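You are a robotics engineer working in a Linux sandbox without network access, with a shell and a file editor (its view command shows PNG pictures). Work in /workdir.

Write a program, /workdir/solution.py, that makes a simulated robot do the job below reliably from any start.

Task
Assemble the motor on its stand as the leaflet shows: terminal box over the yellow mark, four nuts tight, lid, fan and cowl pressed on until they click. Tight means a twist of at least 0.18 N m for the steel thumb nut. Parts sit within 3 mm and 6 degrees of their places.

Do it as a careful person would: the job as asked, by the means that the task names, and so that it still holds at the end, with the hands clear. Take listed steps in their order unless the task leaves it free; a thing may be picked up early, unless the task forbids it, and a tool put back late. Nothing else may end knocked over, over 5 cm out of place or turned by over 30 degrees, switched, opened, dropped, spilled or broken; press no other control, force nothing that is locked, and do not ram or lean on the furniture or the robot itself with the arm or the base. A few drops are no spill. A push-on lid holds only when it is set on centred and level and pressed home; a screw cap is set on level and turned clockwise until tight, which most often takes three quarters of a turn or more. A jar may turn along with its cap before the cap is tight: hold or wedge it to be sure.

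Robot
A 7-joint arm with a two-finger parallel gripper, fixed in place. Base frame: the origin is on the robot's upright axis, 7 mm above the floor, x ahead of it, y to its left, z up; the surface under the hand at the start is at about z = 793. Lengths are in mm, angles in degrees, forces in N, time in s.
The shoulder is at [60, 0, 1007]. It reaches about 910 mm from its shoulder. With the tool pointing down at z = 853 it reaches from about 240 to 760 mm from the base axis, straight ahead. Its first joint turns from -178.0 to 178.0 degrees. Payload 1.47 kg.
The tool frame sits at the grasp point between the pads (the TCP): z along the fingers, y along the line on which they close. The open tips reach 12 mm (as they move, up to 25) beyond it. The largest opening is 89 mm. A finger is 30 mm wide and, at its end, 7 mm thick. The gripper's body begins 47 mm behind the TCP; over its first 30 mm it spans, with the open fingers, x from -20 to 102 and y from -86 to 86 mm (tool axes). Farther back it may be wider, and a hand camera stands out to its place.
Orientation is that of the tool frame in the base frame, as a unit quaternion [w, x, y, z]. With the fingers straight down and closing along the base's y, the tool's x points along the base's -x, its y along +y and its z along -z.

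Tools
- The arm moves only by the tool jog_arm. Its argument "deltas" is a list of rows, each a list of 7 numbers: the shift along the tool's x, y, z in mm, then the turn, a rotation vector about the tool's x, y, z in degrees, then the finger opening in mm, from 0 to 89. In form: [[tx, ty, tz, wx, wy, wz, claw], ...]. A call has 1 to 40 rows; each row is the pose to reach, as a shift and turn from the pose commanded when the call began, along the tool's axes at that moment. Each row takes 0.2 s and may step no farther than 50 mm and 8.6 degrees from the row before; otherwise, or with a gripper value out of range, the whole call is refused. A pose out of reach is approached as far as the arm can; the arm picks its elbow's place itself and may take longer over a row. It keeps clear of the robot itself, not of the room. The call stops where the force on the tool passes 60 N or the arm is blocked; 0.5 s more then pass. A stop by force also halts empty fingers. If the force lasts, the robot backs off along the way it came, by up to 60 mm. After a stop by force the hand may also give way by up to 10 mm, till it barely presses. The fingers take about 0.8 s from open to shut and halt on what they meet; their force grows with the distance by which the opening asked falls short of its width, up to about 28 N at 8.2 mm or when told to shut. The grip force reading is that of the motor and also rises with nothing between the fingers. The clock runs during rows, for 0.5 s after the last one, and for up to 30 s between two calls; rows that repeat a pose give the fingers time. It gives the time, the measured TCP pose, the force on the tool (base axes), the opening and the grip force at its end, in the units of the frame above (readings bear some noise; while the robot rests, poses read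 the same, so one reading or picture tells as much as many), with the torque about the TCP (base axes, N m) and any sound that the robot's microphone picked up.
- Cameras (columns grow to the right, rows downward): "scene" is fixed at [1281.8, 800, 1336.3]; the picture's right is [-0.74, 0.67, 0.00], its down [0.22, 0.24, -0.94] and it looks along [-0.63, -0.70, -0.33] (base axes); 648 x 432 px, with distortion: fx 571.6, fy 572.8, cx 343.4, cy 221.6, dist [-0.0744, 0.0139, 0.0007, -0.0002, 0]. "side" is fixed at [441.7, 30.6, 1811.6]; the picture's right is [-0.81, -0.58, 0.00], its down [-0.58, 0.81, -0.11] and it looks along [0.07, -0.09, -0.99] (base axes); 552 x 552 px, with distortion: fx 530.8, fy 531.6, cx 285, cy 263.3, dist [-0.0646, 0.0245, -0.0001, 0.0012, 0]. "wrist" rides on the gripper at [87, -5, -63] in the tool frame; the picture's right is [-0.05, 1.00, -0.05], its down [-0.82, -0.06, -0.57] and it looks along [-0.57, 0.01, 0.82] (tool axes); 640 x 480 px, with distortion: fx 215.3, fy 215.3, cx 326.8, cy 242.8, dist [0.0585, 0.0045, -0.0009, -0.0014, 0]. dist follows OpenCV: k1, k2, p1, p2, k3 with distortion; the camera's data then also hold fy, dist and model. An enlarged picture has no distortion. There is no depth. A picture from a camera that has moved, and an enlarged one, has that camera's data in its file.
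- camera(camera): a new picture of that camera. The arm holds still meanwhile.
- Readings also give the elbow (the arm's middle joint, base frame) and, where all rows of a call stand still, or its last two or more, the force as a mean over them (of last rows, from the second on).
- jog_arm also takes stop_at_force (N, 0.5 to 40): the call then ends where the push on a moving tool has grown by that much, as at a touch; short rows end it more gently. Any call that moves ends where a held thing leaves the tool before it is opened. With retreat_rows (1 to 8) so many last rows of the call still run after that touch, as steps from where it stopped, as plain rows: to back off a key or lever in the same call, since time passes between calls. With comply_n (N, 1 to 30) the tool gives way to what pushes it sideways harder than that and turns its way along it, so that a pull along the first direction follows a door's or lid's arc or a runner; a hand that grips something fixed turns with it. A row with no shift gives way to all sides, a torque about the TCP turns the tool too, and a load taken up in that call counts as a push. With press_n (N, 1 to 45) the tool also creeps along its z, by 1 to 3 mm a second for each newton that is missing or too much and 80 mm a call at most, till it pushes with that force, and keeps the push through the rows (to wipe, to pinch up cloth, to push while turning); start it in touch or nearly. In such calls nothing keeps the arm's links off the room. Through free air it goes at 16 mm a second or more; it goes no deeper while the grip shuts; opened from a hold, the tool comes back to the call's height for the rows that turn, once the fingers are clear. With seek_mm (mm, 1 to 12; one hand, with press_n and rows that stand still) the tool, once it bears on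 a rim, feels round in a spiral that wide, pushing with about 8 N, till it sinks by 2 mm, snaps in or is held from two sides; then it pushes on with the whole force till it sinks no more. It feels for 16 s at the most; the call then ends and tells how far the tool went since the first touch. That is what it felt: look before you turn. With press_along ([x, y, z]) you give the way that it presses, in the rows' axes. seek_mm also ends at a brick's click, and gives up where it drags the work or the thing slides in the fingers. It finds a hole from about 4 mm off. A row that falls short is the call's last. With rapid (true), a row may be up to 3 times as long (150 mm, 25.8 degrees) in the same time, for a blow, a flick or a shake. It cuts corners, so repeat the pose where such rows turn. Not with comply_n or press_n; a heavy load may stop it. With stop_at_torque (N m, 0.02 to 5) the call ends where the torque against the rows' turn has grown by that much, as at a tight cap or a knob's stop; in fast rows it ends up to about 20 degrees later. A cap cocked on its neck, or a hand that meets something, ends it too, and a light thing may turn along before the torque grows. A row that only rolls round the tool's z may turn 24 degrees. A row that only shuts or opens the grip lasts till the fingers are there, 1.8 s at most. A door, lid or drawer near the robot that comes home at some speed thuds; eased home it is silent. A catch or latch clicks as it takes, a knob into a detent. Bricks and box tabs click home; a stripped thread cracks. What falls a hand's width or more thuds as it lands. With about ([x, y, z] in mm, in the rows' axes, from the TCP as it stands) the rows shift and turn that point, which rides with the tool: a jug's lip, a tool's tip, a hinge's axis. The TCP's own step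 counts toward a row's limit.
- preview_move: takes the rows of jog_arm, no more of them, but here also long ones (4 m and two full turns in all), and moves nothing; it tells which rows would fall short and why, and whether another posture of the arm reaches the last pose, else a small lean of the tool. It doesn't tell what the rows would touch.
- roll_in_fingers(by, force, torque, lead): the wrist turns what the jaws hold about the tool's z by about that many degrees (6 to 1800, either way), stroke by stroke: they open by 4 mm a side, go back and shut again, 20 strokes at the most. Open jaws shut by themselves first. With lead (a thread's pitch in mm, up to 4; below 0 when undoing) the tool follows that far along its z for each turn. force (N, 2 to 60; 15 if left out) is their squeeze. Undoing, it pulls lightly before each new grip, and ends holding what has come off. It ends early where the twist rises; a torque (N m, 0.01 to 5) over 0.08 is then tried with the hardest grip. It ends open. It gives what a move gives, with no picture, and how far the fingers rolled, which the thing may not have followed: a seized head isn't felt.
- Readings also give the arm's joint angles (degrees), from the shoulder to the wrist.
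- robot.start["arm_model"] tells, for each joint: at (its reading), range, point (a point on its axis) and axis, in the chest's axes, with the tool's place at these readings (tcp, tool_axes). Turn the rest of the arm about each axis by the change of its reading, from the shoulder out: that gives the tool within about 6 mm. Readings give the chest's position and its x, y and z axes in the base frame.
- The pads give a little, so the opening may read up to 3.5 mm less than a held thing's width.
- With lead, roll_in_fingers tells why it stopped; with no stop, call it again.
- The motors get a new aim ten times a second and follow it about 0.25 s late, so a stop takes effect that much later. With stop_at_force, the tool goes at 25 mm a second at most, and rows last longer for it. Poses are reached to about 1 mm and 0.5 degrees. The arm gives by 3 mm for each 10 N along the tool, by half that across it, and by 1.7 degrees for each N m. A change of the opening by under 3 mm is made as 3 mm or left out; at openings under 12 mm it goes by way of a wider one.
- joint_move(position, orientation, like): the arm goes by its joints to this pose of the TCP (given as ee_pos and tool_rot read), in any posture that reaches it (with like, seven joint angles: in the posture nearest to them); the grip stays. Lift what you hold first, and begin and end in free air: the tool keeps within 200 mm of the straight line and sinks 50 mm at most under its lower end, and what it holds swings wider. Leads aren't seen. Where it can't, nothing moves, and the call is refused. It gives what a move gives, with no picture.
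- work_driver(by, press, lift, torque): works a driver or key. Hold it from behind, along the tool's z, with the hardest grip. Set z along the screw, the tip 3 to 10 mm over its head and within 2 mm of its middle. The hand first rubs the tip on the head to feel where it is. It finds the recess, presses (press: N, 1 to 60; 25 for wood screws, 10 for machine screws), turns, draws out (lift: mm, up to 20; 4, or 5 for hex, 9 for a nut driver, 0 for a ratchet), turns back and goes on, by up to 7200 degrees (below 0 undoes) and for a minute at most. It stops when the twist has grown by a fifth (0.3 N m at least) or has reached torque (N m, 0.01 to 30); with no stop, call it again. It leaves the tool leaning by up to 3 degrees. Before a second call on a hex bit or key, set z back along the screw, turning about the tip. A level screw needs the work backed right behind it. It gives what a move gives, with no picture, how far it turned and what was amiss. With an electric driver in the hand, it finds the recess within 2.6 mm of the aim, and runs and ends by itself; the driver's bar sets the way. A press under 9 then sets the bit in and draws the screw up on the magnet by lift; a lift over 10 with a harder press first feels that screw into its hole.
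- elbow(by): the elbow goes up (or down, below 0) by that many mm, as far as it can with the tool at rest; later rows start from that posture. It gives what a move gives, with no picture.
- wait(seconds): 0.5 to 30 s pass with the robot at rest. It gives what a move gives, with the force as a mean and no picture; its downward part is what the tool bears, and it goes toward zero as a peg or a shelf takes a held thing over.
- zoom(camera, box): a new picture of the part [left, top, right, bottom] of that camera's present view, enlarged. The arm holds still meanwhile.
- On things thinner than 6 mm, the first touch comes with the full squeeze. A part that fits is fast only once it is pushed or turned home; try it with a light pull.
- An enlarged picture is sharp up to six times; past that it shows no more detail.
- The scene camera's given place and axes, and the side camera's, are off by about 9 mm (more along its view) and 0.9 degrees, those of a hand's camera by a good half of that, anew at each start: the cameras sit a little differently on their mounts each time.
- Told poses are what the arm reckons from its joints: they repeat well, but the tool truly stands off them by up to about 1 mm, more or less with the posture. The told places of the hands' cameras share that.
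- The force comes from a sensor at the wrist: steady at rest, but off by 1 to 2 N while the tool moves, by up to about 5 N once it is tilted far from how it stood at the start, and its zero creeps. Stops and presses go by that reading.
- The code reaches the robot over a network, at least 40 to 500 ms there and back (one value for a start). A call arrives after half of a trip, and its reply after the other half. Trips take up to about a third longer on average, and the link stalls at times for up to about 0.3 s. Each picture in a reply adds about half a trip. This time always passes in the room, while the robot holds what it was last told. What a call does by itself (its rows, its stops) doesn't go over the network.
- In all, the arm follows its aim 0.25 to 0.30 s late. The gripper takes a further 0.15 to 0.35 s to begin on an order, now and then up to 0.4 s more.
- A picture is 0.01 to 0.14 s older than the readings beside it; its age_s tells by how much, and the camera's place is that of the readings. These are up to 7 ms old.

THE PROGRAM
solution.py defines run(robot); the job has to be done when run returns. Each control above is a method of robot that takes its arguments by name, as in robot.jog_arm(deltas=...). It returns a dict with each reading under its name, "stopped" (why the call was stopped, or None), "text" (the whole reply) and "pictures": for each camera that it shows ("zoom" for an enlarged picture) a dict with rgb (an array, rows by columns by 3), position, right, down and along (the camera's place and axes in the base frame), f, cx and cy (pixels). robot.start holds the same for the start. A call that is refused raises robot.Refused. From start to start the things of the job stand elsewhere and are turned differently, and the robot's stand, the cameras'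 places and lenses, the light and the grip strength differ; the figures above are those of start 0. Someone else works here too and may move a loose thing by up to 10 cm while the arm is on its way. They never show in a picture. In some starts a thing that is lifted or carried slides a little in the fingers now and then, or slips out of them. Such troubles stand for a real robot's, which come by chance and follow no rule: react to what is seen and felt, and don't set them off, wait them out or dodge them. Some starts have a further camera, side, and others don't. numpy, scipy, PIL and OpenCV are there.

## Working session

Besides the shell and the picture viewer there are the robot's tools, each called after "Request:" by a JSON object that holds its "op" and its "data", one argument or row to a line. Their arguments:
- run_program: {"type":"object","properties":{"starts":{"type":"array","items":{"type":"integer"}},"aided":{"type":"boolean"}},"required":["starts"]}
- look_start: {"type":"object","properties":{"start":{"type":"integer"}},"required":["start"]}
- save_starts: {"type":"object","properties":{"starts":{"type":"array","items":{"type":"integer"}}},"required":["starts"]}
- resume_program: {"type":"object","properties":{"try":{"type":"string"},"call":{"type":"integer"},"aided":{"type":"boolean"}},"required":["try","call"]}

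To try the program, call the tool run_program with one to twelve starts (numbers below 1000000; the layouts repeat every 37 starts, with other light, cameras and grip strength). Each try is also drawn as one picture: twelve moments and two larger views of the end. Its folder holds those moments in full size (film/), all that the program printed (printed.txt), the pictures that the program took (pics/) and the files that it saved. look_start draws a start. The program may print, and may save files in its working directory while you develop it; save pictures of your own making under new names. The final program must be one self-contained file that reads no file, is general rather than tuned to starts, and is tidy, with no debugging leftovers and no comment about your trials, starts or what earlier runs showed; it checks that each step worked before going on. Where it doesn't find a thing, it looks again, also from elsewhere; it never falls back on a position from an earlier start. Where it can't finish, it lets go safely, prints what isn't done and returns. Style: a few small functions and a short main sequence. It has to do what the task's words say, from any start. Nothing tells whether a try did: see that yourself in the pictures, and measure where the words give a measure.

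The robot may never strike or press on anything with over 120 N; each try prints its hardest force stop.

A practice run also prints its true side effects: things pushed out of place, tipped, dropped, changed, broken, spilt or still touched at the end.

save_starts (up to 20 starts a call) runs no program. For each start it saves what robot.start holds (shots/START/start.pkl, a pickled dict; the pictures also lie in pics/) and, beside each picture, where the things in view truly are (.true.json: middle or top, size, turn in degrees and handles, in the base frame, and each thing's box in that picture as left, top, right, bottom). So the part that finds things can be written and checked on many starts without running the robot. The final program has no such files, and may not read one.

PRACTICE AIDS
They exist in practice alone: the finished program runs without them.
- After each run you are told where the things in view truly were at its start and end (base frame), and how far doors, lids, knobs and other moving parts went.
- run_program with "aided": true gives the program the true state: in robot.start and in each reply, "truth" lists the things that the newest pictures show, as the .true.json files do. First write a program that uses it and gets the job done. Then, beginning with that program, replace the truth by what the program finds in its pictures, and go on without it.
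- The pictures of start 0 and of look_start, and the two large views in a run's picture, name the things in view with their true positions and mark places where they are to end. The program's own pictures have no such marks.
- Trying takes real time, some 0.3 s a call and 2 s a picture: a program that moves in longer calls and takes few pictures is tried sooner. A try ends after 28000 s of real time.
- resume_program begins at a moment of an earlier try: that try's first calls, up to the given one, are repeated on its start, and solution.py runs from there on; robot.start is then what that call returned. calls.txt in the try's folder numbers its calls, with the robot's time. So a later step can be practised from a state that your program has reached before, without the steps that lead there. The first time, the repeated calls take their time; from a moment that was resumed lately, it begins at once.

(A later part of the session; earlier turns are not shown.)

Request:
{"op": "run_program", "data": {
  "starts": [147,148,149,150,151,152,153,154,155,156,157,158],
  "aided": false
}}

```text
start 147: the program ran to its end; ended at 2022 s after 822 calls; force stops 0; side effects: none; picture: runs/057_start147/film.png
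truly, at the start (base frame, mm): ball bearing middle [536.0, -114.0, 800.0], turned 138.0 degrees; ball bearing middle [836.0, -94.0, 800.0], turned 27.0 degrees; stator middle [799.0, -27.0, 835.0], turned -83.0 degrees; rotor middle [749.0, -218.0, 814.0], turned 95.0 degrees; end shield middle [434.0, -182.0, 805.0], turned -138.0 degrees; terminal board middle [706.0, 56.0, 806.0], turned -44.0 degrees; steel thumb nut middle [493.0, -105.0, 803.0], turned 36.0 degrees; steel thumb nut middle [489.0, -262.0, 803.0], turned -169.0 degrees; steel thumb nut middle [751.0, 73.0, 803.0], turned -177.0 degrees; steel thumb nut middle [740.0, 157.0, 803.0], turned -124.0 degrees; terminal box lid middle [581.0, 44.0, 808.0], turned 99.0 degrees; cooling fan middle [385.0, -84.0, 807.0], turned 151.0 degrees; fan cowl middle [562.0, -220.0, 815.0], turned 74.0 degrees; motor stand middle [675.0, -118.0, 867.0], turned -148.0 degrees
truly, at the end (base frame, mm): ball bearing middle [675.0, -118.0, 916.0], turned 161.0 degrees; ball bearing middle [675.0, -118.0, 851.0], turned 55.0 degrees; stator middle [666.0, -104.0, 883.0], turned -148.0 degrees; rotor middle [675.0, -118.0, 886.0], turned 157.0 degrees; end shield middle [675.0, -118.0, 926.0], turned -58.0 degrees; terminal board middle [647.0, -74.0, 900.0], turned -148.0 degrees; steel thumb nut middle [624.0, -107.0, 937.0], turned -175.0 degrees; steel thumb nut middle [663.0, -169.0, 937.0], turned -51.0 degrees; steel thumb nut middle [725.0, -130.0, 937.0], turned -120.0 degrees; steel thumb nut middle [686.0, -67.0, 937.0], turned 13.0 degrees; terminal box lid middle [647.0, -73.0, 902.0], turned -148.0 degrees; cooling fan middle [675.0, -118.0, 951.0], turned 137.0 degrees; fan cowl middle [675.0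, -118.0, 949.0], turned 124.0 degrees; motor stand middle [675.0, -118.0, 867.0], turned -148.0 degrees; leaflet middle [882.0, -388.0, 928.0], turned -148.0 degrees

start 148: the program ran to its end; ended at 1666 s after 754 calls; force stops 0; side effects: none; picture: runs/057_start148/film.png
truly, at the start (base frame, mm): ball bearing middle [630.0, -275.0, 797.0], turned -111.0 degrees; ball bearing middle [553.0, -34.0, 797.0], turned 117.0 degrees; stator middle [811.0, -61.0, 833.0], turned 94.0 degrees; rotor middle [597.0, -271.0, 812.0], turned -3.0 degrees; end shield middle [391.0, -208.0, 802.0], turned 42.0 degrees; terminal board middle [370.0, -29.0, 804.0], turned -113.0 degrees; steel thumb nut middle [629.0, 29.0, 801.0], turned -12.0 degrees; steel thumb nut middle [746.0, 35.0, 801.0], turned 55.0 degrees; steel thumb nut middle [341.0, -110.0, 801.0], turned -83.0 degrees; steel thumb nut middle [423.0, -15.0, 801.0], turned -152.0 degrees; terminal box lid middle [423.0, -105.0, 806.0], turned -68.0 degrees; cooling fan middle [529.0, 72.0, 805.0], turned 98.0 degrees; fan cowl middle [471.0, -353.0, 813.0], turned 94.0 degrees
truly, at the end (base frame, mm): ball bearing middle [590.0, -154.0, 913.0], turned -173.0 degrees; ball bearing middle [590.0, -154.0, 848.0], turned 110.0 degrees; stator middle [590.0, -137.0, 881.0], turned 179.0 degrees; rotor middle [590.0, -154.0, 884.0], turned -123.0 degrees; end shield middle [590.0, -154.0, 923.0], turned 91.0 degrees; terminal board middle [591.0, -102.0, 898.0], turned 178.0 degrees; steel thumb nut middle [552.0, -118.0, 935.0], turned 110.0 degrees; steel thumb nut middle [627.0, -190.0, 935.0], turned 157.0 degrees; steel thumb nut middle [553.0, -192.0, 935.0], turned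 48.0 degrees; steel thumb nut middle [626.0, -117.0, 935.0], turned -28.0 degrees; terminal box lid middle [591.0, -101.0, 900.0], turned 179.0 degrees; cooling fan middle [590.0, -154.0, 949.0], turned 83.0 degrees; fan cowl middle [590.0, -155.0, 947.0], turned 118.0 degrees; motor stand middle [589.0, -154.0, 865.0], turned -179.0 degrees; leaflet middle [737.0, -370.0, 926.0], turned -144.0 degrees

start 149: the program ran to its end; ended at 1860 s after 887 calls; force stops 0; side effects: none; picture: runs/057_start149/film.png
truly, at the start (base frame, mm): ball bearing middle [148.0, 557.0, 814.0], turned 162.0 degrees; ball bearing middle [354.0, 647.0, 814.0], turned 163.0 degrees; stator middle [18.0, 518.0, 849.0], turned -151.0 degrees; rotor middle [305.0, 595.0, 827.0], turned 101.0 degrees; end shield middle [378.0, 331.0, 819.0], turned -106.0 degrees; terminal board middle [22.0, 625.0, 820.0], turned 120.0 degrees; steel thumb nut middle [152.0, 418.0, 817.0], turned -91.0 degrees; steel thumb nut middle [153.0, 481.0, 817.0], turned 64.0 degrees; steel thumb nut middle [375.0, 489.0, 817.0], turned 17.0 degrees; steel thumb nut middle [268.0, 379.0, 817.0], turned -157.0 degrees; terminal box lid middle [149.0, 294.0, 822.0], turned 160.0 degrees; cooling fan middle [-103.0, 474.0, 821.0], turned -95.0 degrees; fan cowl middle [483.0, 511.0, 829.0], turned 80.0 degrees
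truly, at the end (base frame, mm): ball bearing middle [266.0, 489.0, 865.0], turned 170.0 degrees; ball bearing middle [266.0, 489.0, 930.0], turned -106.0 degrees; stator middle [266.0, 472.0, 897.0], turned -2.0 degrees; rotor middle [267.0, 489.0, 900.0], turned -147.0 degrees; end shield middle [267.0, 489.0, 940.0], turned -93.0 degrees; terminal board middle [265.0, 437.0, 914.0], turned 178.0 degrees; steel thumb nut middle [232.0, 527.0, 951.0], turned 16.0 degrees; steel thumb nut middle [305.0, 524.0, 951.0], turned 117.0 degrees; steel thumb nut middle [302.0, 450.0, 951.0], turned -176.0 degrees; steel thumb nut middle [228.0, 454.0, 951.0], turned 120.0 degrees; terminal box lid middle [265.0, 436.0, 916.0], turned -2.0 degrees; cooling fan middle [267.0, 489.0, 965.0], turned -137.0 degrees; fan cowl middle [267.0, 489.0, 963.0], turned 120.0 degrees; motor stand middle [267.0, 489.0, 881.0], turned -3.0 degrees; leaflet middle [356.0, 768.0, 942.0], turned -7.0 degrees; lid middle [63.0, 850.0, 1019.0], turned -10.0 degrees
Setback: the stator has been moved.

start 150: the program ran to its end; ended at 1581 s after 739 calls; force stops 0; side effects: none; picture: runs/057_start150/film.png
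truly, at the start (base frame, mm): ball bearing middle [338.0, 193.0, 797.0], turned 137.0 degrees; ball bearing middle [311.0, 130.0, 797.0], turned 157.0 degrees; stator middle [198.0, 493.0, 833.0], turned 8.0 degrees; rotor middle [478.0, 459.0, 812.0], turned -151.0 degrees; end shield middle [452.0, 186.0, 802.0], turned 56.0 degrees; terminal board middle [468.0, 41.0, 804.0], turned -177.0 degrees; steel thumb nut middle [331.0, 450.0, 801.0], turned 1.0 degrees; steel thumb nut middle [83.0, 505.0, 801.0], turned -135.0 degrees; steel thumb nut middle [250.0, 235.0, 801.0], turned -71.0 degrees; steel thumb nut middle [268.0, 348.0, 801.0], turned -103.0 degrees; terminal box lid middle [251.0, 407.0, 806.0], turned -74.0 degrees; cooling fan middle [636.0, 280.0, 805.0], turned -135.0 degrees; fan cowl middle [397.0, 101.0, 813.0], turned 150.0 degrees; motor stand middle [408.0, 349.0, 865.0], turned -58.0 degrees
truly, at the end (base frame, mm): ball bearing middle [408.0, 349.0, 848.0], turned 135.0 degrees; ball bearing middle [408.0, 349.0, 913.0], turned -111.0 degrees; stator middle [394.0, 340.0, 881.0], turned -58.0 degrees; rotor middle [408.0, 349.0, 884.0], turned -103.0 degrees; end shield middle [408.0, 349.0, 923.0], turned 32.0 degrees; terminal board middle [363.0, 321.0, 898.0], turned 122.0 degrees; steel thumb nut middle [459.0, 337.0, 935.0], turned 97.0 degrees; steel thumb nut middle [357.0, 361.0, 935.0], turned -11.0 degrees; steel thumb nut middle [397.0, 298.0, 935.0], turned 61.0 degrees; steel thumb nut middle [420.0, 400.0, 935.0], turned 25.0 degrees; terminal box lid middle [363.0, 321.0, 900.0], turned -58.0 degrees; cooling fan middle [408.0, 349.0, 949.0], turned -135.0 degrees; fan cowl middle [408.0, 349.0, 947.0], turned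 159.0 degrees; motor stand middle [408.0, 349.0, 865.0], turned -58.0 degrees; leaflet middle [599.0, 544.0, 926.0], turned -42.0 degrees

start 151: the program ran to its end; ended at 2384 s after 1084 calls; force stops 0; side effects: none; picture: runs/057_start151/film.png
truly, at the start (base frame, mm): ball bearing middle [410.0, 376.0, 807.0], turned 75.0 degrees; ball bearing middle [178.0, 807.0, 807.0], turned -6.0 degrees; stator middle [477.0, 707.0, 842.0], turned -62.0 degrees; rotor middle [279.0, 584.0, 821.0], turned 30.0 degrees; end shield middle [404.0, 285.0, 812.0], turned 86.0 degrees; terminal board middle [262.0, 353.0, 813.0], turned -164.0 degrees; steel thumb nut middle [188.0, 510.0, 810.0], turned 111.0 degrees; steel thumb nut middle [350.0, 659.0, 810.0], turned 64.0 degrees; steel thumb nut middle [152.0, 628.0, 810.0], turned 37.0 degrees; steel thumb nut middle [241.0, 443.0, 810.0], turned -5.0 degrees; terminal box lid middle [537.0, 495.0, 815.0], turned 152.0 degrees; cooling fan middle [302.0, 274.0, 814.0], turned -8.0 degrees; fan cowl middle [559.0, 320.0, 822.0], turned -46.0 degrees; motor stand middle [402.0, 507.0, 874.0], turned -77.0 degrees
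truly, at the end (base frame, mm): ball bearing middle [402.0, 508.0, 858.0], turned 60.0 degrees; ball bearing middle [402.0, 508.0, 923.0], turned 12.0 degrees; stator middle [386.0, 504.0, 890.0], turned -78.0 degrees; rotor middle [402.0, 508.0, 893.0], turned -108.0 degrees; end shield middle [402.0, 508.0, 933.0], turned 103.0 degrees; terminal board middle [351.0, 497.0, 907.0], turned 103.0 degrees; steel thumb nut middle [429.0, 552.0, 944.0], turned -135.0 degrees; steel thumb nut middle [446.0, 480.0, 944.0], turned 176.0 degrees; steel thumb nut middle [358.0, 535.0, 944.0], turned 171.0 degrees; steel thumb nut middle [374.0, 464.0, 944.0], turned 125.0 degrees; terminal box lid middle [351.0, 497.0, 910.0], turned -77.0 degrees; cooling fan middle [402.0, 508.0, 958.0], turned -2.0 degrees; fan cowl middle [402.0, 508.0, 956.0], turned -66.0 degrees; motor stand middle [402.0, 508.0, 874.0], turned -77.0 degrees; leaflet middle [702.0, 561.0, 935.0], turned -75.0 degrees

start 152: the program ran to its end; ended at 1543 s after 715 calls; force stops 0; side effects: none; picture: runs/057_start152/film.png
truly, at the start (base frame, mm): ball bearing middle [282.0, -337.0, 808.0], turned 124.0 degrees; ball bearing middle [570.0, -409.0, 808.0], turned 40.0 degrees; stator middle [485.0, -474.0, 843.0], turned -34.0 degrees; rotor middle [330.0, -599.0, 822.0], turned 89.0 degrees; end shield middle [157.0, -319.0, 813.0], turned -93.0 degrees; terminal board middle [354.0, -346.0, 814.0], turned -61.0 degrees; steel thumb nut middle [550.0, -301.0, 811.0], turned 2.0 degrees; steel thumb nut middle [26.0, -337.0, 811.0], turned 38.0 degrees; steel thumb nut middle [418.0, -347.0, 811.0], turned 109.0 degrees; steel thumb nut middle [356.0, -301.0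, 811.0], turned -152.0 degrees; terminal box lid middle [560.0, -491.0, 816.0], turned 38.0 degrees; cooling fan middle [60.0, -283.0, 815.0], turned 92.0 degrees; fan cowl middle [70.0, -617.0, 823.0], turned 114.0 degrees; motor stand middle [340.0, -473.0, 875.0], turned 175.0 degrees
truly, at the end (base frame, mm): ball bearing middle [340.0, -473.0, 859.0], turned 69.0 degrees; ball bearing middle [340.0, -473.0, 924.0], turned -16.0 degrees; stator middle [341.0, -457.0, 891.0], turned 176.0 degrees; rotor middle [340.0, -473.0, 894.0], turned 132.0 degrees; end shield middle [340.0, -473.0, 934.0], turned -95.0 degrees; terminal board middle [343.0, -421.0, 908.0], turned -3.0 degrees; steel thumb nut middle [380.0, -439.0, 945.0], turned 137.0 degrees; steel thumb nut middle [307.0, -433.0, 945.0], turned -152.0 degrees; steel thumb nut middle [374.0, -513.0, 945.0], turned -124.0 degrees; steel thumb nut middle [301.0, -507.0, 945.0], turned -65.0 degrees; terminal box lid middle [343.0, -420.0, 911.0], turned 176.0 degrees; cooling fan middle [340.0, -473.0, 959.0], turned 130.0 degrees; fan cowl middle [340.0, -473.0, 957.0], turned 136.0 degrees; motor stand middle [340.0, -473.0, 875.0], turned 175.0 degrees; leaflet middle [261.0, -807.0, 936.0], turned 168.0 degrees; lid middle [588.0, -797.0, 1013.0], turned -151.0 degrees

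start 153: the program ran to its end; ended at 4255 s after 1493 calls; force stops 0; side effects: mo nut0 is still touched; picture: runs/057_start153/film.png
truly, at the start (base frame, mm): ball bearing middle [645.0, 211.0, 807.0], turned -170.0 degrees; ball bearing middle [295.0, 240.0, 807.0], turned 95.0 degrees; stator middle [287.0, 446.0, 842.0], turned 127.0 degrees; rotor middle [467.0, 457.0, 821.0], turned -146.0 degrees; end shield middle [528.0, 24.0, 812.0], turned -76.0 degrees; terminal board middle [371.0, 386.0, 813.0], turned 83.0 degrees; steel thumb nut middle [299.0, 188.0, 810.0], turned -11.0 degrees; steel thumb nut middle [295.0, 326.0, 810.0], turned 73.0 degrees; steel thumb nut middle [524.0, 353.0, 810.0], turned -162.0 degrees; steel thumb nut middle [447.0, 110.0, 810.0], turned 166.0 degrees; terminal box lid middle [244.0, 209.0, 815.0], turned -117.0 degrees; cooling fan middle [438.0, -53.0, 814.0], turned 137.0 degrees; fan cowl middle [686.0, 119.0, 822.0], turned 18.0 degrees; motor stand middle [438.0, 267.0, 874.0], turned -71.0 degrees
truly, at the end (base frame, mm): ball bearing middle [438.0, 267.0, 858.0], turned -146.0 degrees; ball bearing middle [438.0, 268.0, 923.0], turned 14.0 degrees; stator middle [422.0, 262.0, 890.0], turned -71.0 degrees; rotor middle [438.0, 268.0, 893.0], turned 33.0 degrees; end shield middle [439.0, 267.0, 933.0], turned -71.0 degrees; terminal board middle [388.0, 250.0, 907.0], turned 109.0 degrees; steel thumb nut middle [92.0, 138.0, 748.0], turned 174.0 degrees; steel thumb nut middle [485.0, 245.0, 945.0], turned 14.0 degrees; steel thumb nut middle [391.0, 290.0, 945.0], turned 144.0 degrees; steel thumb nut middle [461.0, 314.0, 945.0], turned 149.0 degrees; terminal box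 lid middle [388.0, 250.0, 909.0], turned -71.0 degrees; cooling fan middle [438.0, -53.0, 814.0], turned 137.0 degrees; fan cowl middle [686.0, 119.0, 822.0], turned 18.0 degrees
Setback: a part slipped out of the fingers.
Setback: no thumb nut is to be seen.
Setback: no thumb nut is to be seen.
Setback: no thumb nut is to be seen.
Setback: no thumb nut is to be seen.
Setback: no thumb nut is to be seen.
Setback: no thumb nut is to be seen.
Setback: no thumb nut is to be seen.
Setback: no thumb nut is to be seen.
Setback: no thumb nut is to be seen.
Setback: no thumb nut is to be seen.
Stopped because no thumb nut is to be seen. Not done: thumb nut, tightening the nuts, cooling fan, fan cowl

start 154: the program ran to its end; ended at 1622 s after 736 calls; force stops 0; side effects: none; picture: runs/057_start154/film.png
truly, at the start (base frame, mm): ball bearing middle [388.0, 284.0, 811.0], turned -36.0 degrees; ball bearing middle [698.0, 295.0, 811.0], turned 101.0 degrees; stator middle [656.0, 466.0, 846.0], turned -178.0 degrees; rotor middle [683.0, 120.0, 825.0], turned -147.0 degrees; end shield middle [461.0, 61.0, 816.0], turned 140.0 degrees; terminal board middle [438.0, 383.0, 817.0], turned -130.0 degrees; steel thumb nut middle [504.0, 432.0, 814.0], turned 121.0 degrees; steel thumb nut middle [723.0, 234.0, 814.0], turned -149.0 degrees; steel thumb nut middle [378.0, 403.0, 814.0], turned -161.0 degrees; steel thumb nut middle [395.0, 218.0, 814.0], turned -143.0 degrees; terminal box lid middle [510.0, 511.0, 819.0], turned -160.0 degrees; cooling fan middle [296.0, 102.0, 818.0], turned 166.0 degrees; fan cowl middle [615.0, 51.0, 826.0], turned -103.0 degrees; motor stand middle [574.0, 321.0, 878.0], turned -121.0 degrees
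truly, at the end (base frame, mm): ball bearing middle [574.0, 321.0, 862.0], turned -20.0 degrees; ball bearing middle [574.0, 321.0, 927.0], turned 37.0 degrees; stator middle [560.0, 330.0, 894.0], turned -122.0 degrees; rotor middle [574.0, 321.0, 897.0], turned 58.0 degrees; end shield middle [574.0, 321.0, 937.0], turned 149.0 degrees; terminal board middle [530.0, 349.0, 911.0], turned 58.0 degrees; steel thumb nut middle [561.0, 371.0, 948.0], turned -134.0 degrees; steel thumb nut middle [586.0, 270.0, 948.0], turned -60.0 degrees; steel thumb nut middle [624.0, 333.0, 948.0], turned -39.0 degrees; steel thumb nut middle [523.0, 308.0, 948.0], turned -9.0 degrees; terminal box lid middle [529.0, 349.0, 913.0], turned -121.0 degrees; cooling fan middle [574.0, 321.0, 962.0], turned 164.0 degrees; fan cowl middle [574.0, 321.0, 960.0], turned -44.0 degrees; motor stand middle [574.0, 321.0, 878.0], turned -121.0 degrees; leaflet middle [872.0, 186.0, 939.0], turned -103.0 degrees
Setback: the fingers missed the ball bearing.

start 155: the program ran to its end; ended at 2248 s after 979 calls; force stops 0; side effects: none; picture: runs/057_start155/film.png
truly, at the start (base frame, mm): ball bearing middle [473.0, 442.0, 808.0], turned -91.0 degrees; ball bearing middle [410.0, 371.0, 808.0], turned -29.0 degrees; stator middle [657.0, 504.0, 844.0], turned -47.0 degrees; rotor middle [418.0, 89.0, 822.0], turned -12.0 degrees; end shield middle [549.0, 159.0, 813.0], turned 79.0 degrees; terminal board middle [438.0, 287.0, 814.0], turned -6.0 degrees; steel thumb nut middle [731.0, 179.0, 812.0], turned -100.0 degrees; steel thumb nut middle [499.0, 594.0, 812.0], turned -166.0 degrees; steel thumb nut middle [440.0, 222.0, 812.0], turned 47.0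 degrees; steel thumb nut middle [762.0, 300.0, 812.0], turned 170.0 degrees; terminal box lid middle [510.0, 516.0, 817.0], turned 176.0 degrees; cooling fan middle [356.0, 114.0, 816.0], turned 61.0 degrees; fan cowl middle [667.0, 50.0, 823.0], turned -89.0 degrees; motor stand middle [618.0, 333.0, 876.0], turned -117.0 degrees
truly, at the end (base frame, mm): ball bearing middle [618.0, 333.0, 924.0], turned -97.0 degrees; ball bearing middle [618.0, 334.0, 859.0], turned -12.0 degrees; stator middle [603.0, 341.0, 892.0], turned -117.0 degrees; rotor middle [618.0, 333.0, 895.0], turned 167.0 degrees; end shield middle [618.0, 333.0, 934.0], turned 153.0 degrees; terminal board middle [571.0, 357.0, 908.0], turned -117.0 degrees; steel thumb nut middle [667.0, 349.0, 946.0], turned -35.0 degrees; steel thumb nut middle [602.0, 383.0, 946.0], turned -89.0 degrees; steel thumb nut middle [568.0, 318.0, 946.0], turned -169.0 degrees; steel thumb nut middle [634.0, 284.0, 946.0], turned -145.0 degrees; terminal box lid middle [570.0, 357.0, 911.0], turned -117.0 degrees; cooling fan middle [618.0, 333.0, 959.0], turned 93.0 degrees; fan cowl middle [618.0, 333.0, 958.0], turned -29.0 degrees; motor stand middle [618.0, 333.0, 876.0], turned -117.0 degrees; leaflet middle [919.0, 190.0, 936.0], turned -114.0 degrees; lid middle [994.0, 475.0, 1014.0], turned -101.0 degrees
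Setback: the thumb nut has been moved.

start 156: the program ran to its end; ended at 1751 s after 812 calls; force stops 0; side effects: none; picture: runs/057_start156/film.png
truly, at the start (base frame, mm): ball bearing middle [322.0, 437.0, 805.0], turned 83.0 degrees; ball bearing middle [216.0, 511.0, 805.0], turned 61.0 degrees; stator middle [525.0, 646.0, 841.0], turned 152.0 degrees; rotor middle [317.0, 202.0, 819.0], turned -157.0 degrees; end shield middle [414.0, 342.0, 810.0], turned -167.0 degrees; terminal board middle [234.0, 617.0, 811.0], turned 69.0 degrees; steel thumb nut middle [301.0, 510.0, 809.0], turned -17.0 degrees; steel thumb nut middle [293.0, 569.0, 809.0], turned -105.0 degrees; steel thumb nut middle [256.0, 463.0, 809.0], turned -108.0 degrees; steel thumb nut middle [324.0, 345.0, 809.0], turned 21.0 degrees; terminal box lid middle [509.0, 758.0, 814.0], turned 82.0 degrees; cooling fan middle [241.0, 265.0, 813.0], turned 109.0 degrees; fan cowl middle [550.0, 278.0, 820.0], turned -142.0 degrees
truly, at the end (base frame, mm): ball bearing middle [447.0, 489.0, 856.0], turned 112.0 degrees; ball bearing middle [447.0, 489.0, 921.0], turned -9.0 degrees; stator middle [431.0, 487.0, 889.0], turned -86.0 degrees; rotor middle [447.0, 489.0, 892.0], turned -162.0 degrees; end shield middle [447.0, 489.0, 931.0], turned -177.0 degrees; terminal board middle [395.0, 486.0, 905.0], turned -87.0 degrees; steel thumb nut middle [486.0, 454.0, 943.0], turned 83.0 degrees; steel thumb nut middle [413.0, 449.0, 943.0], turned 7.0 degrees; steel thumb nut middle [481.0, 527.0, 943.0], turned -68.0 degrees; steel thumb nut middle [408.0, 523.0, 943.0], turned 175.0 degrees; terminal box lid middle [395.0, 485.0, 908.0], turned -86.0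 degrees; cooling fan middle [447.0, 489.0, 956.0], turned 125.0 degrees; fan cowl middle [447.0, 489.0, 955.0], turned -71.0 degrees; motor stand middle [447.0, 488.0, 873.0], turned -86.0 degrees; leaflet middle [725.0, 506.0, 933.0], turned -86.0 degrees
Setback: a part slipped out of the fingers.

start 157: the program ran to its end; ended at 3444 s after 1362 calls; force stops 0; side effects: none; picture: runs/057_start157/film.png
truly, at the start (base frame, mm): ball bearing middle [411.0, 111.0, 799.0], turned -117.0 degrees; ball bearing middle [398.0, 385.0, 799.0], turned 76.0 degrees; stator middle [604.0, 277.0, 835.0], turned -69.0 degrees; rotor middle [458.0, 220.0, 813.0], turned 135.0 degrees; end shield middle [597.0, -40.0, 804.0], turned 158.0 degrees; terminal board middle [732.0, 315.0, 805.0], turned -35.0 degrees; steel thumb nut middle [622.0, 361.0, 803.0], turned -63.0 degrees; steel thumb nut middle [625.0, -134.0, 803.0], turned 143.0 degrees; steel thumb nut middle [696.0, 133.0, 803.0], turned 163.0 degrees; steel thumb nut middle [453.0, -49.0, 803.0], turned -42.0 degrees; terminal box lid middle [377.0, 222.0, 808.0], turned 143.0 degrees; cooling fan middle [513.0, -152.0, 807.0], turned 12.0 degrees; fan cowl middle [726.0, -56.0, 814.0], turned -5.0 degrees
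truly, at the end (base frame, mm): ball bearing middle [593.0, 111.0, 915.0], turned 177.0 degrees; ball bearing middle [593.0, 111.0, 850.0], turned 11.0 degrees; stator middle [576.0, 113.0, 883.0], turned -97.0 degrees; rotor middle [593.0, 111.0, 886.0], turned 32.0 degrees; end shield middle [594.0, 111.0, 925.0], turned 173.0 degrees; terminal board middle [540.0, 117.0, 899.0], turned -96.0 degrees; steel thumb nut middle [625.0, 69.0, 937.0], turned 25.0 degrees; steel thumb nut middle [561.0, 152.0, 937.0], turned -37.0 degrees; steel thumb nut middle [634.0, 142.0, 937.0], turned -33.0 degrees; steel thumb nut middle [552.0, 79.0, 937.0], turned 110.0 degrees; terminal box lid middle [540.0, 118.0, 902.0], turned -97.0 degrees; cooling fan middle [593.0, 111.0, 950.0], turned 52.0 degrees; fan cowl middle [632.0, 62.0, 917.0], turned 30.0 degrees
Setback: a part slipped out of the fingers.
Setback: no fan cowl is to be seen.
Setback: no fan cowl is to be seen.
Setback: no fan cowl is to be seen.
Setback: no fan cowl is to be seen.
Setback: no fan cowl is to be seen.
Setback: no fan cowl is to be seen.
Setback: no fan cowl is to be seen.
Setback: no fan cowl is to be seen.
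Setback: no fan cowl is to be seen.
Stopped because no fan cowl is to be seen. Not done: fan cowl

start 158: the program ran to its end; ended at 1624 s after 721 calls; force stops 0; side effects: none; picture: runs/057_start158/film.png
truly, at the start (base frame, mm): ball bearing middle [196.0, 360.0, 800.0], turned 15.0 degrees; ball bearing middle [124.0, 371.0, 800.0], turned -89.0 degrees; stator middle [111.0, 558.0, 836.0], turned -23.0 degrees; rotor middle [356.0, 580.0, 815.0], turned -141.0 degrees; end shield middle [476.0, 412.0, 805.0], turned 180.0 degrees; terminal board middle [33.0, 487.0, 807.0], turned 56.0 degrees; steel thumb nut middle [316.0, 336.0, 804.0], turned -175.0 degrees; steel thumb nut middle [524.0, 322.0, 804.0], turned 126.0 degrees; steel thumb nut middle [482.0, 295.0, 804.0], turned -33.0 degrees; steel thumb nut middle [520.0, 237.0, 804.0], turned -108.0 degrees; terminal box lid middle [425.0, 274.0, 809.0], turned 20.0 degrees; cooling fan middle [166.0, 452.0, 808.0], turned -74.0 degrees; fan cowl middle [561.0, 520.0, 816.0], turned 0.0 degrees
truly, at the end (base frame, mm): ball bearing middle [308.0, 487.0, 851.0], turned 4.0 degrees; ball bearing middle [308.0, 487.0, 916.0], turned -92.0 degrees; stator middle [302.0, 471.0, 884.0], turned -20.0 degrees; rotor middle [308.0, 487.0, 887.0], turned -125.0 degrees; end shield middle [308.0, 487.0, 926.0], turned -111.0 degrees; terminal board middle [290.0, 438.0, 901.0], turned -20.0 degrees; steel thumb nut middle [260.0, 465.0, 938.0], turned 3.0 degrees; steel thumb nut middle [355.0, 508.0, 938.0], turned -105.0 degrees; steel thumb nut middle [286.0, 534.0, 938.0], turned 131.0 degrees; steel thumb nut middle [329.0, 439.0, 938.0], turned 56.0 degrees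; terminal box lid middle [290.0, 437.0, 903.0], turned -20.0 degrees; cooling fan middle [308.0, 487.0, 952.0], turned -81.0 degrees; fan cowl middle [308.0, 487.0, 950.0], turned -10.0 degrees; motor stand middle [308.0, 487.0, 868.0], turned -20.0 degrees; leaflet middle [417.0, 743.0, 929.0], turned -10.0 degrees; lid middle [158.0, 878.0, 1006.0], turned -17.0 degrees
```

View /workdir/runs/057_start157/film.png

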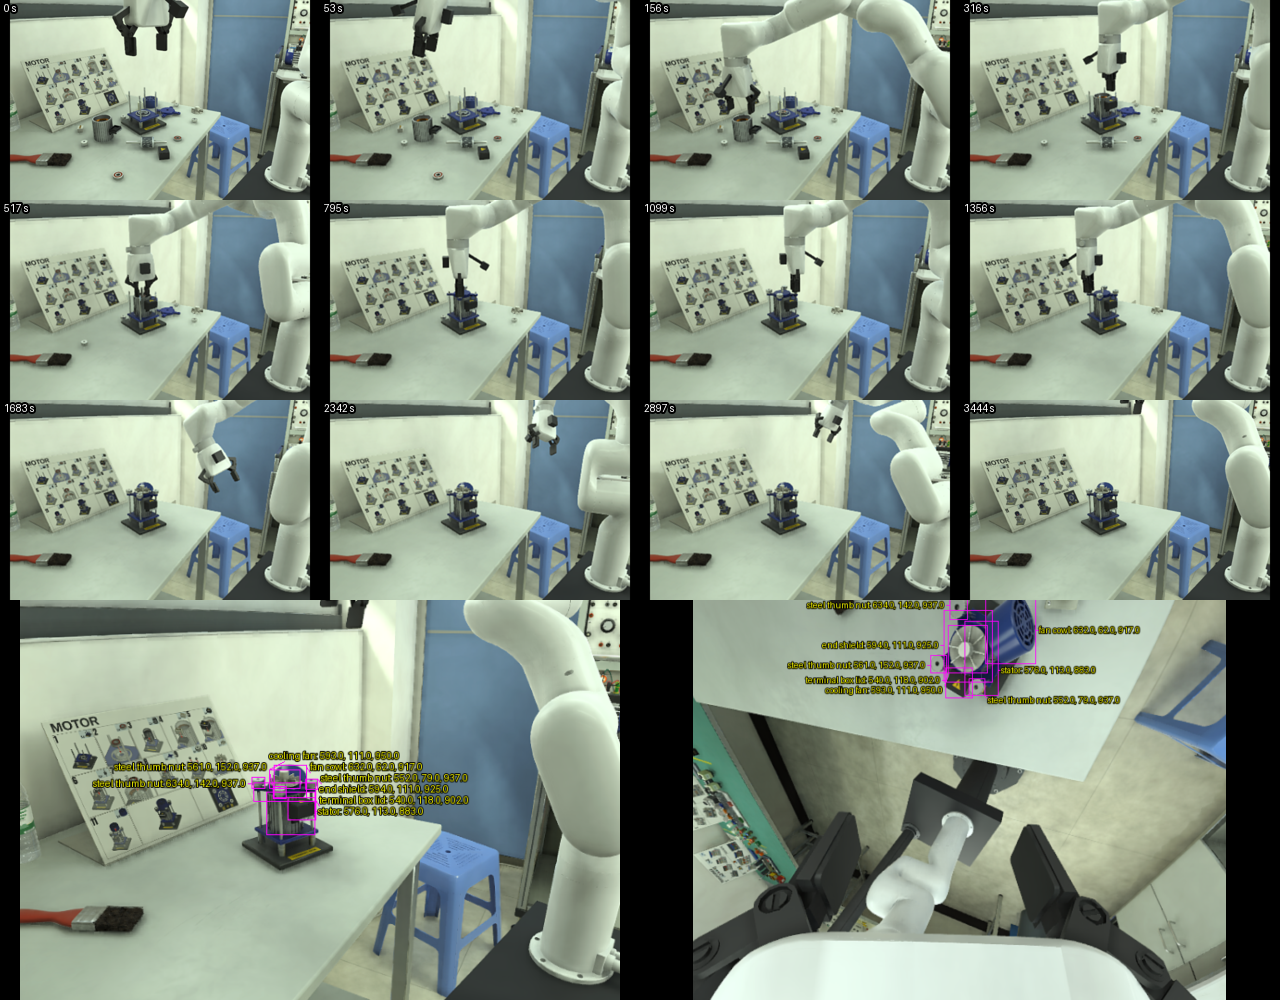

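View /workdir/runs/057_start153/film.png

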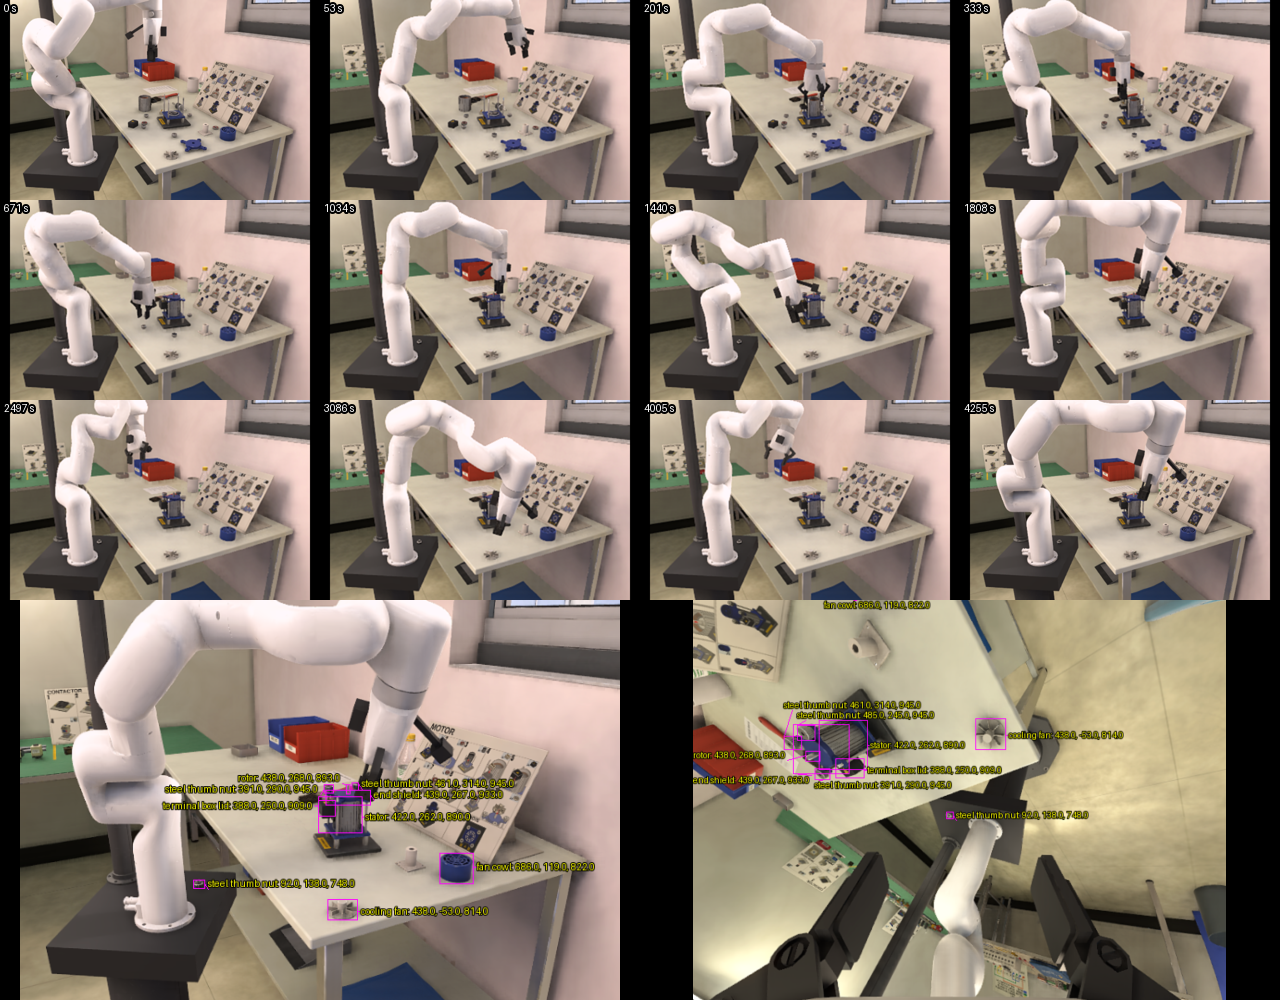

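```bash
cd /workdir; for s in 153 157; do echo == $s; awk '{printf "%s%s", ($4=="jog_arm"?"j":$4=="zoom"?"Z":"M"), (NR%50==0?" ["NR"]\n":"")}' runs/057_start$s/calls.txt | sed -n '6,16p'; echo; done
```

```text
== 153
jjjZjjZZjjjjZjZjZjZjZjZjjjZjjjjZjZjZjZjZjZjjjZjjZZ [300]
jjjjjjjjjjjjjjjjjjjjjjjjjjjjjjjjjjMjZjZjZjZjZjjjZj [350]
jZZjjjjjjjjjjjjjjjjjjjjjjjjjjjjjjjjjjZjZjZjZjZjjjZ [400]
jjjZZjjjjjjjjjjjjjjjjjjjjjjjjjjjjjjjjjjZjZjZjZjZjZ [450]
jZjMjZjMjZjZjZjZjZjjMjZjZjZjZjZjZjZjZjZjMjZjZjZjZj [500]
ZjZjMjZjZjZjMjZjMjZjZjZjZjZjZjZjZjMjZjZjZjZjZjZjZj [550]
ZjZjMjZjZjZjZjZjZjjZjZjZjjZjZjZjZjZjZjZjZjZjZjZjZj [600]
ZjZjZjZjZjZjMjZjZjZjZjZjZjZjMjZjZjZjZjZjMjZjZjZjZj [650]
ZjZjZjZjZjMjZjMjZjZjZjZjZjMjZjZjZjjZjMjZjZjjMjZjZj [700]
ZjZjZjZjZjZjZjMjZjZjZjMjZjZjZjZjZjZjZjZjZjMjZjMjZj [750]
ZjZjZjZjZjZjZjMjZjZjZjZjZjZjZjZjZjZjZjZjZjZjZjjMjZ [800]

== 157
ZjjjjZjZjZjZjZjZjjjZjjZZjjjjjjjjjjjjjjjjjjjjjjjjjj [300]
jjjjjjjjZjZjZjZjZjjjZjjjZZjjjjjjjjjjjjjjjjjjjjjjjj [350]
jjjjjjjjjjZjZjZjZjZjjjZjjjZZjjjjjjjjjjjjjjjjjjjjjj [400]
jjjjjjjjjjjjZjZjZjZjZjjjZjjjZZjjjjjjjjjjjjjjjjjjjj [450]
jjjjjjjjjjjjjjZjjjjjjjjjjjjjjjjjjjjjjZjjjjjjjjjjjj [500]
jjjjjjjjjZjjjjjjjjjjjjjjjjjjjjjZjjjjjjjjjjjjjjjjjj [550]
jjjZjjjjjjjZjjjjjjjjjjjjZjjjjjjjjjjZjjjjjjjjjjZjjj [600]
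jjjjZjjjjjjjjZjjjjjjjjjjZjjjjjjjjjjjZjZjZjZjMjZjjj [650]
ZjjZZjjjjZjZjjjjjjjjZjZjZjZjZjZjjjZjjjjjZjZjZjZjZj [700]
MjZjZjZjZjZjjMjZjZjZjZjZjZjZjZjZjZjZjZjZjZjZjZjZjZ [750]
jMjZjMjZjZjZjZjZjMjZjZjZjZjZjZjjMjZjZjZjjZjZjZjZjZ [800]
```

```bash
cd /workdir && md5sum solution.py tmp/final_057.py && wc -l src/*.py && ls && ls runs 2>/dev/null | tail -15
```

```text
aa11090890356533b58320e685651986  solution.py
aa11090890356533b58320e685651986  tmp/final_057.py
   84 src/10_geometry.py
  269 src/20_shapes.py
  232 src/30_vision.py
   49 src/35_search.py
  146 src/38_bench.py
  174 src/40_arm.py
   27 src/45_eye.py
  138 src/50_plan.py
   30 src/55_seats.py
  304 src/60_handler.py
  269 src/70_job.py
 1722 total
__pycache__
dev
pics
runs
shots
solution.py
src
src_v0
src_v1
src_v2
src_v3
src_v4
start0
tmp
tools
056_start144
056_start145
056_start146
057_start147
057_start148
057_start149
057_start150
057_start151
057_start152
057_start153
057_start154
057_start155
057_start156
057_start157
057_start158
```

```bash
cd /workdir && cat src/35_search.py src/38_bench.py
```

```text
# ---------------------------------------------------------------- searching a picture

def edges_in_sight(thing, view):
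    """The thing's edges, less those that it hides itself once it has tumbled."""
    if len(thing.edges) == len(thing.shape.bold):
        return thing.edges
    points = carry(view.pose, trace(view, inverse(view.pose) @ thing.pose, thing.edges)[3])
    return thing.edges[~hidden_from(view.pose[:3, 3], points, [thing])]


def scan(models, shifts, view, blur):
    """Tries each model with all the shifts. Gives the better poses, their scores and the edges that they show."""
    camera, slopes, poses, scores, shown = inverse(view.pose), view.slopes(blur), [], [], []
    for model in models:
        edges = edges_in_sight(model, view)
        tries = np.tile(camera @ model.pose, (len(shifts), 1, 1))
        tries[:, :3, 3] += shifts @ camera[:3, :3].T
        tries = tries[np.argsort(-likeness(view, slopes, tries, edges[:28]))[:len(tries) // 50 + 10]]
        poses.extend(view.pose @ tries)
        scores.extend(likeness(view, slopes, tries, edges))
        shown += [edges] * len(tries)
    return np.reshape(poses, (-1, 4, 4)), scores, shown


def candidates(shape, rest, view, level, count, screens=()):
    """The likeliest places in a view for a shape that rests in this way on a surface at that level."""
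    step = np.clip(shape.radius / 9, 3.0, 9.0)
    swing = min(20.0, 80 * step / shape.radius)
    centre = view.pose[:3, 3] + view.pose[:3, 2] * (level - view.pose[2, 3]) / view.pose[2, 2]
    blur, places = max(1.0, 0.55 * step * view.scale_at(centre)), grid(centre, 400, step)
    places = places[view.shows(view.project(places + carry(rest, shape.middle)))]
    yaws = np.arange(0, (shape.period or 1) if abs(rest[2, 2]) > 0.99 else 360, swing)
    models = [Thing(shape, shift(*centre) @ turn(z=yaw) @ rest) for yaw in yaws]
    poses, scores, shown = scan(models, places - centre, view, blur)
    middles, left = poses[:, :3, :3] @ shape.middle + poses[:, :3, 3], np.argsort(scores)[::-1]
    nudges = motion([[x * step, y * step, 0, 0, 0, yaw * swing]
                     for x, y, yaw in product(np.linspace(-0.8, 0.8, 5), repeat=3)])
    slopes, found = view.slopes(max(0.8, blur / 2.5)), []
    while len(left) and len(found) < 3 * count:
        pose, middle = poses[left[0]], middles[left[0]]
        alike = norm(middles[left] - middle) < 2.5 * step
        colour_fits = shape is not NUT or view.shows_steel_at(carry(pose, NUT.skin))
        if colour_fits and not view.hides(middle[None], screens)[0]:
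            tries = about(middle, nudges) @ pose
            scores = likeness(view, slopes, inverse(view.pose) @ tries, shown[left[0]])
            found.append(Thing(shape, tries[scores.argmax()], score=scores.max() / models[0].clarity))
            alike &= norm(poses[left, :3, :2] - pose[:3, :2]).max(axis=1) < 0.4
        left = left[~alike]
    return best_first(found)[:count]
# ---------------------------------------------------------------- what is on the bench

KIT = {LEAFLET: 1, STATOR: 1, SHIELD: 1, COWL: 1, BEARING: 2, LID: 1, BOARD: 1, FAN: 1, HOLDER: 1, ROTOR: 1, NUT: 4}
LYING = shift(z=18.5) @ turn(y=90) @ shift(z=-66)
LEANING = [shift(z=5 + 66 * np.cos(np.radians(lean))) @ turn(y=lean) @ shift(z=-66) for lean in range(0, 80, 14)]
RESTS = {LEAFLET: turn(x=60), ROTOR: LYING}
TUMBLES = {NUT: [(47, 0), (90, 0), (180, 0)], BEARING: [(90, 0)], BOARD: [(90, 0), (0, 90), (155, 0)],
           LID: [(90, 0), (0, 90), (180, 0)], FAN: [(147, 0), (180, 0)], COWL: [(90, 0), (180, 0)],
           SHIELD: [(180, 0)], STATOR: [(0, 90), (0, -90), (-90, 0)]}
HINTED, SEEN, SURE = 0.35, 0.45, 0.62


def rests_of(shape):
    """The ways in which a shape may lie, the usual one first."""
    others = LEANING if shape is ROTOR else [shape.resting(turn(*tilt)) for tilt in TUMBLES.get(shape, ())]
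    return [RESTS.get(shape, np.eye(4)), *others]


def right_way_round(rotor, views, screens):
    """The rotor or its reverse, whichever has the ends of its shaft where the views show them."""
    reverse = replace(rotor, pose=rotor.pose @ about([0, 0, 66], turn(x=180)))
    DBG.log('ends', [round(evidence(way, ROTOR.fine, views, screens), 2) for way in (rotor, reverse)])  #DBG
    return max(rotor, reverse, key=lambda way: evidence(way, ROTOR.fine, views, screens))


class Bench:
    """The stand with the parts put on it (motor), and the other things round it (loose)."""

    def __init__(self, stand):
        self.level, self.motor, self.loose = stand.pose[2, 3], [stand], []
        self.used, self.suspects = [stand.middle[:2]], []

    def others(self, *left_out):
        return [thing for thing in self.motor + self.loose if thing not in left_out]

    def skin(self, *left_out):
        return np.concatenate([thing.skin for thing in self.others(*left_out)])

    def all_of(self, shape):
        return [thing for thing in self.others() if thing.shape is shape]

    def missing(self, shape):
        return KIT[shape] - len(self.all_of(shape))

    def has_room(self, thing):
        if norm((thing.middle - SHOULDER)[:2]) < 190 or norm(thing.middle - self.motor[0].middle) > 480:
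            return False
        gaps = np.min([other.distance_to(thing.skin) for other in self.others()], axis=0)
        apart = min(norm(other.middle - thing.middle) for other in self.others())
        return gaps.min() > -4 and np.mean(gaps < 0) < 0.25 and apart > 12

    def hunches(self, shape, rests, views, heights=(0,)):
        """Poses worth a closer look for a missing thing: the best few for each way that it may lie."""
        found = []
        for rest, height in product(rests, heights):
            hunches = best_first(hunch for view in views for hunch in candidates(
                shape, rest, view, self.level + height, KIT[shape] + 2, self.others()))
            count = 2 * self.missing(shape) + len(views) // 3 * self.missing(shape)
            found += [hunch for hunch in hunches if hunch.score > HINTED and self.has_room(hunch)][:count]
        return found

    def find(self, shape, rests, views, heights=(0,)):
        """Adds what the views show of a kind of thing, and notes what merely looks like it."""
        play = ON_TABLE if len(rests) * len(heights) == 1 else ANYHOW
        hunches = self.hunches(shape, rests, views, heights) if self.missing(shape) else []
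        DBG.found = []  #DBG
        for thing in best_first(fit(replace(hunch, play=play), views, self.others()) for hunch in hunches):
            DBG.found.append(thing)  #DBG
            if self.missing(shape) and thing.score > SURE and self.has_room(thing):
                self.loose.append(thing)
            elif thing.score > SEEN:
                self.suspects.append(thing)

    def likeliest_suspects(self, shape):
        suspects, self.suspects, kept = self.suspects, [], []
        for thing in best_first(suspects):
            if thing.shape is shape and self.has_room(thing) and all(norm(thing.middle - k.middle) > 25 for k in kept):
                kept.append(thing)
        return kept[:5]

    def settled(self, thing):
        """The thing with its height taken from the table if it rests on it: pictures tell heights less well."""
        gap = thing.skin[:, 2].min() - self.level
        return replace(thing, pose=shift(z=-gap) @ thing.pose) if abs(gap) < 2.7 else thing

    def make_out(self, thing, views):
        """The thing as close views show it, whichever way up it is."""
        def best_of(poses, *rivals, play=ANYHOW):
            fits = [fit(Thing(shape, pose, play), views, self.others()) for pose in poses]
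            for found in fits:
                found.score -= 0.05 * max(0, self.level - found.skin[:, 2].min() - 1)
                found.score -= 0.3 * (shape is NUT and not self.has_room(found))
            DBG.log('hunches', ' '.join('%.0f:%.2f' % (angle_between(t.pose[:3, 2], UP), t.score) for t in best_first(fits)))  #DBG
            return best_first([*fits, *rivals])[0]

        shape = thing.shape
        if thing.skin[:, 2].min() > self.level + 30:
            found = best_of(shift(z=height) @ thing.pose for height in range(0, 49, 8))
        else:
            found = best_of(hunch.pose for hunch in [thing, *self.hunches(shape, rests_of(shape), views)]
                            if norm((hunch.middle - thing.middle)[:2]) < shape.radius + 25)
        if shape is ROTOR:
            return self.settled(best_of([right_way_round(found, views, self.others()).pose]))
        if (180, 0) in TUMBLES[shape] or abs(found.pose[2, 2]) < 0.5:
            flips = [about(shape.middle, turn(*flip)) for flip in ((0, 0), (180, 0), (0, 180))]
            found = best_of([found.pose @ flip for flip in flips], found)
        if found.pose[2, 2] < 0.97:
            return found
        upright = best_of([shift(*found.pose[:3, 3]) @ turn(z=heading(found.pose[:3, 0]))], play=(2, 2, 2, 0, 0, 4))
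        return self.settled(upright) if upright.score > found.score - 0.06 else found

    def update(self, views, wanted):
        """Follows the things on the table that the views show, forgets those that are gone, and seeks the wanted."""
        for thing in list(self.loose):
            shown = sum(len(edges) for _, edges in sights_of(thing, thing.edges, views, self.others(thing)))
            if thing.shape in GRASPS and thing.play == ON_TABLE and shown > 0.35 * len(thing.shape.bold):
                found = fit(thing, views, self.others(thing))
                thing.pose, thing.score = found.pose, found.score
                if thing.score < SEEN:
                    self.loose.remove(thing)
        for shape in KIT:
            self.find(shape, rests_of(shape)[:1], views)
        for shape in wanted:
            self.find(shape, rests_of(shape)[1:], views)
        DBG.log('bench', ' '.join('%s %.2f' % (t.shape.name.split()[-1], t.score) for t in self.loose), 'missing', [s.name for s in KIT if self.missing(s)])  #DBG
        self.used += [thing.middle[:2] for thing in self.loose if thing.score > SEEN]

    def free_places(self, part):
        """Poses for the part on bare table, between places where things have been seen and within easy reach."""
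        hull = cv2.convexHull(np.float32(self.used))
        spots = np.array([spot for spot in grid(self.motor[0].pose[:3, 3], 420, 12)
                          if 300 < norm((spot - SHOULDER)[:2]) < 660
                          and cv2.pointPolygonTest(hull, spot[:2], True) > 10])
        room = np.min([other.distance_to(spots + 10 * UP) - other.middle[2] / 2 + self.level / 2
                       for other in self.others(part)], axis=0)
        merit = np.minimum(room - part.shape.radius, 30) - 0.02 * norm(spots - part.middle)
        merit -= 0.1 * np.maximum(norm((spots - SHOULDER)[:, :2]) - 560, 0)
        yaws = (60, 120, 150, -60, -120, -150) if part.shape is ROTOR else range(0, 360, 30)
        rest, places = rests_of(part.shape)[0], []
        for _ in range(4):
            spot = spots[merit.argmax()]
            places += [shift(*spot) @ turn(z=yaw + bearing_of(spot)) @ rest for yaw in yaws]
            merit[norm(spots - spot) < 50] = -np.inf
        places = [place for place in places
                  if all(other.distance_to(carry(place, part.shape.skin)).min() > 6 for other in self.others(part))]
        return [rolled for place in places for rolled in turns_of(ROTOR, place)] if part.shape is ROTOR else places
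```

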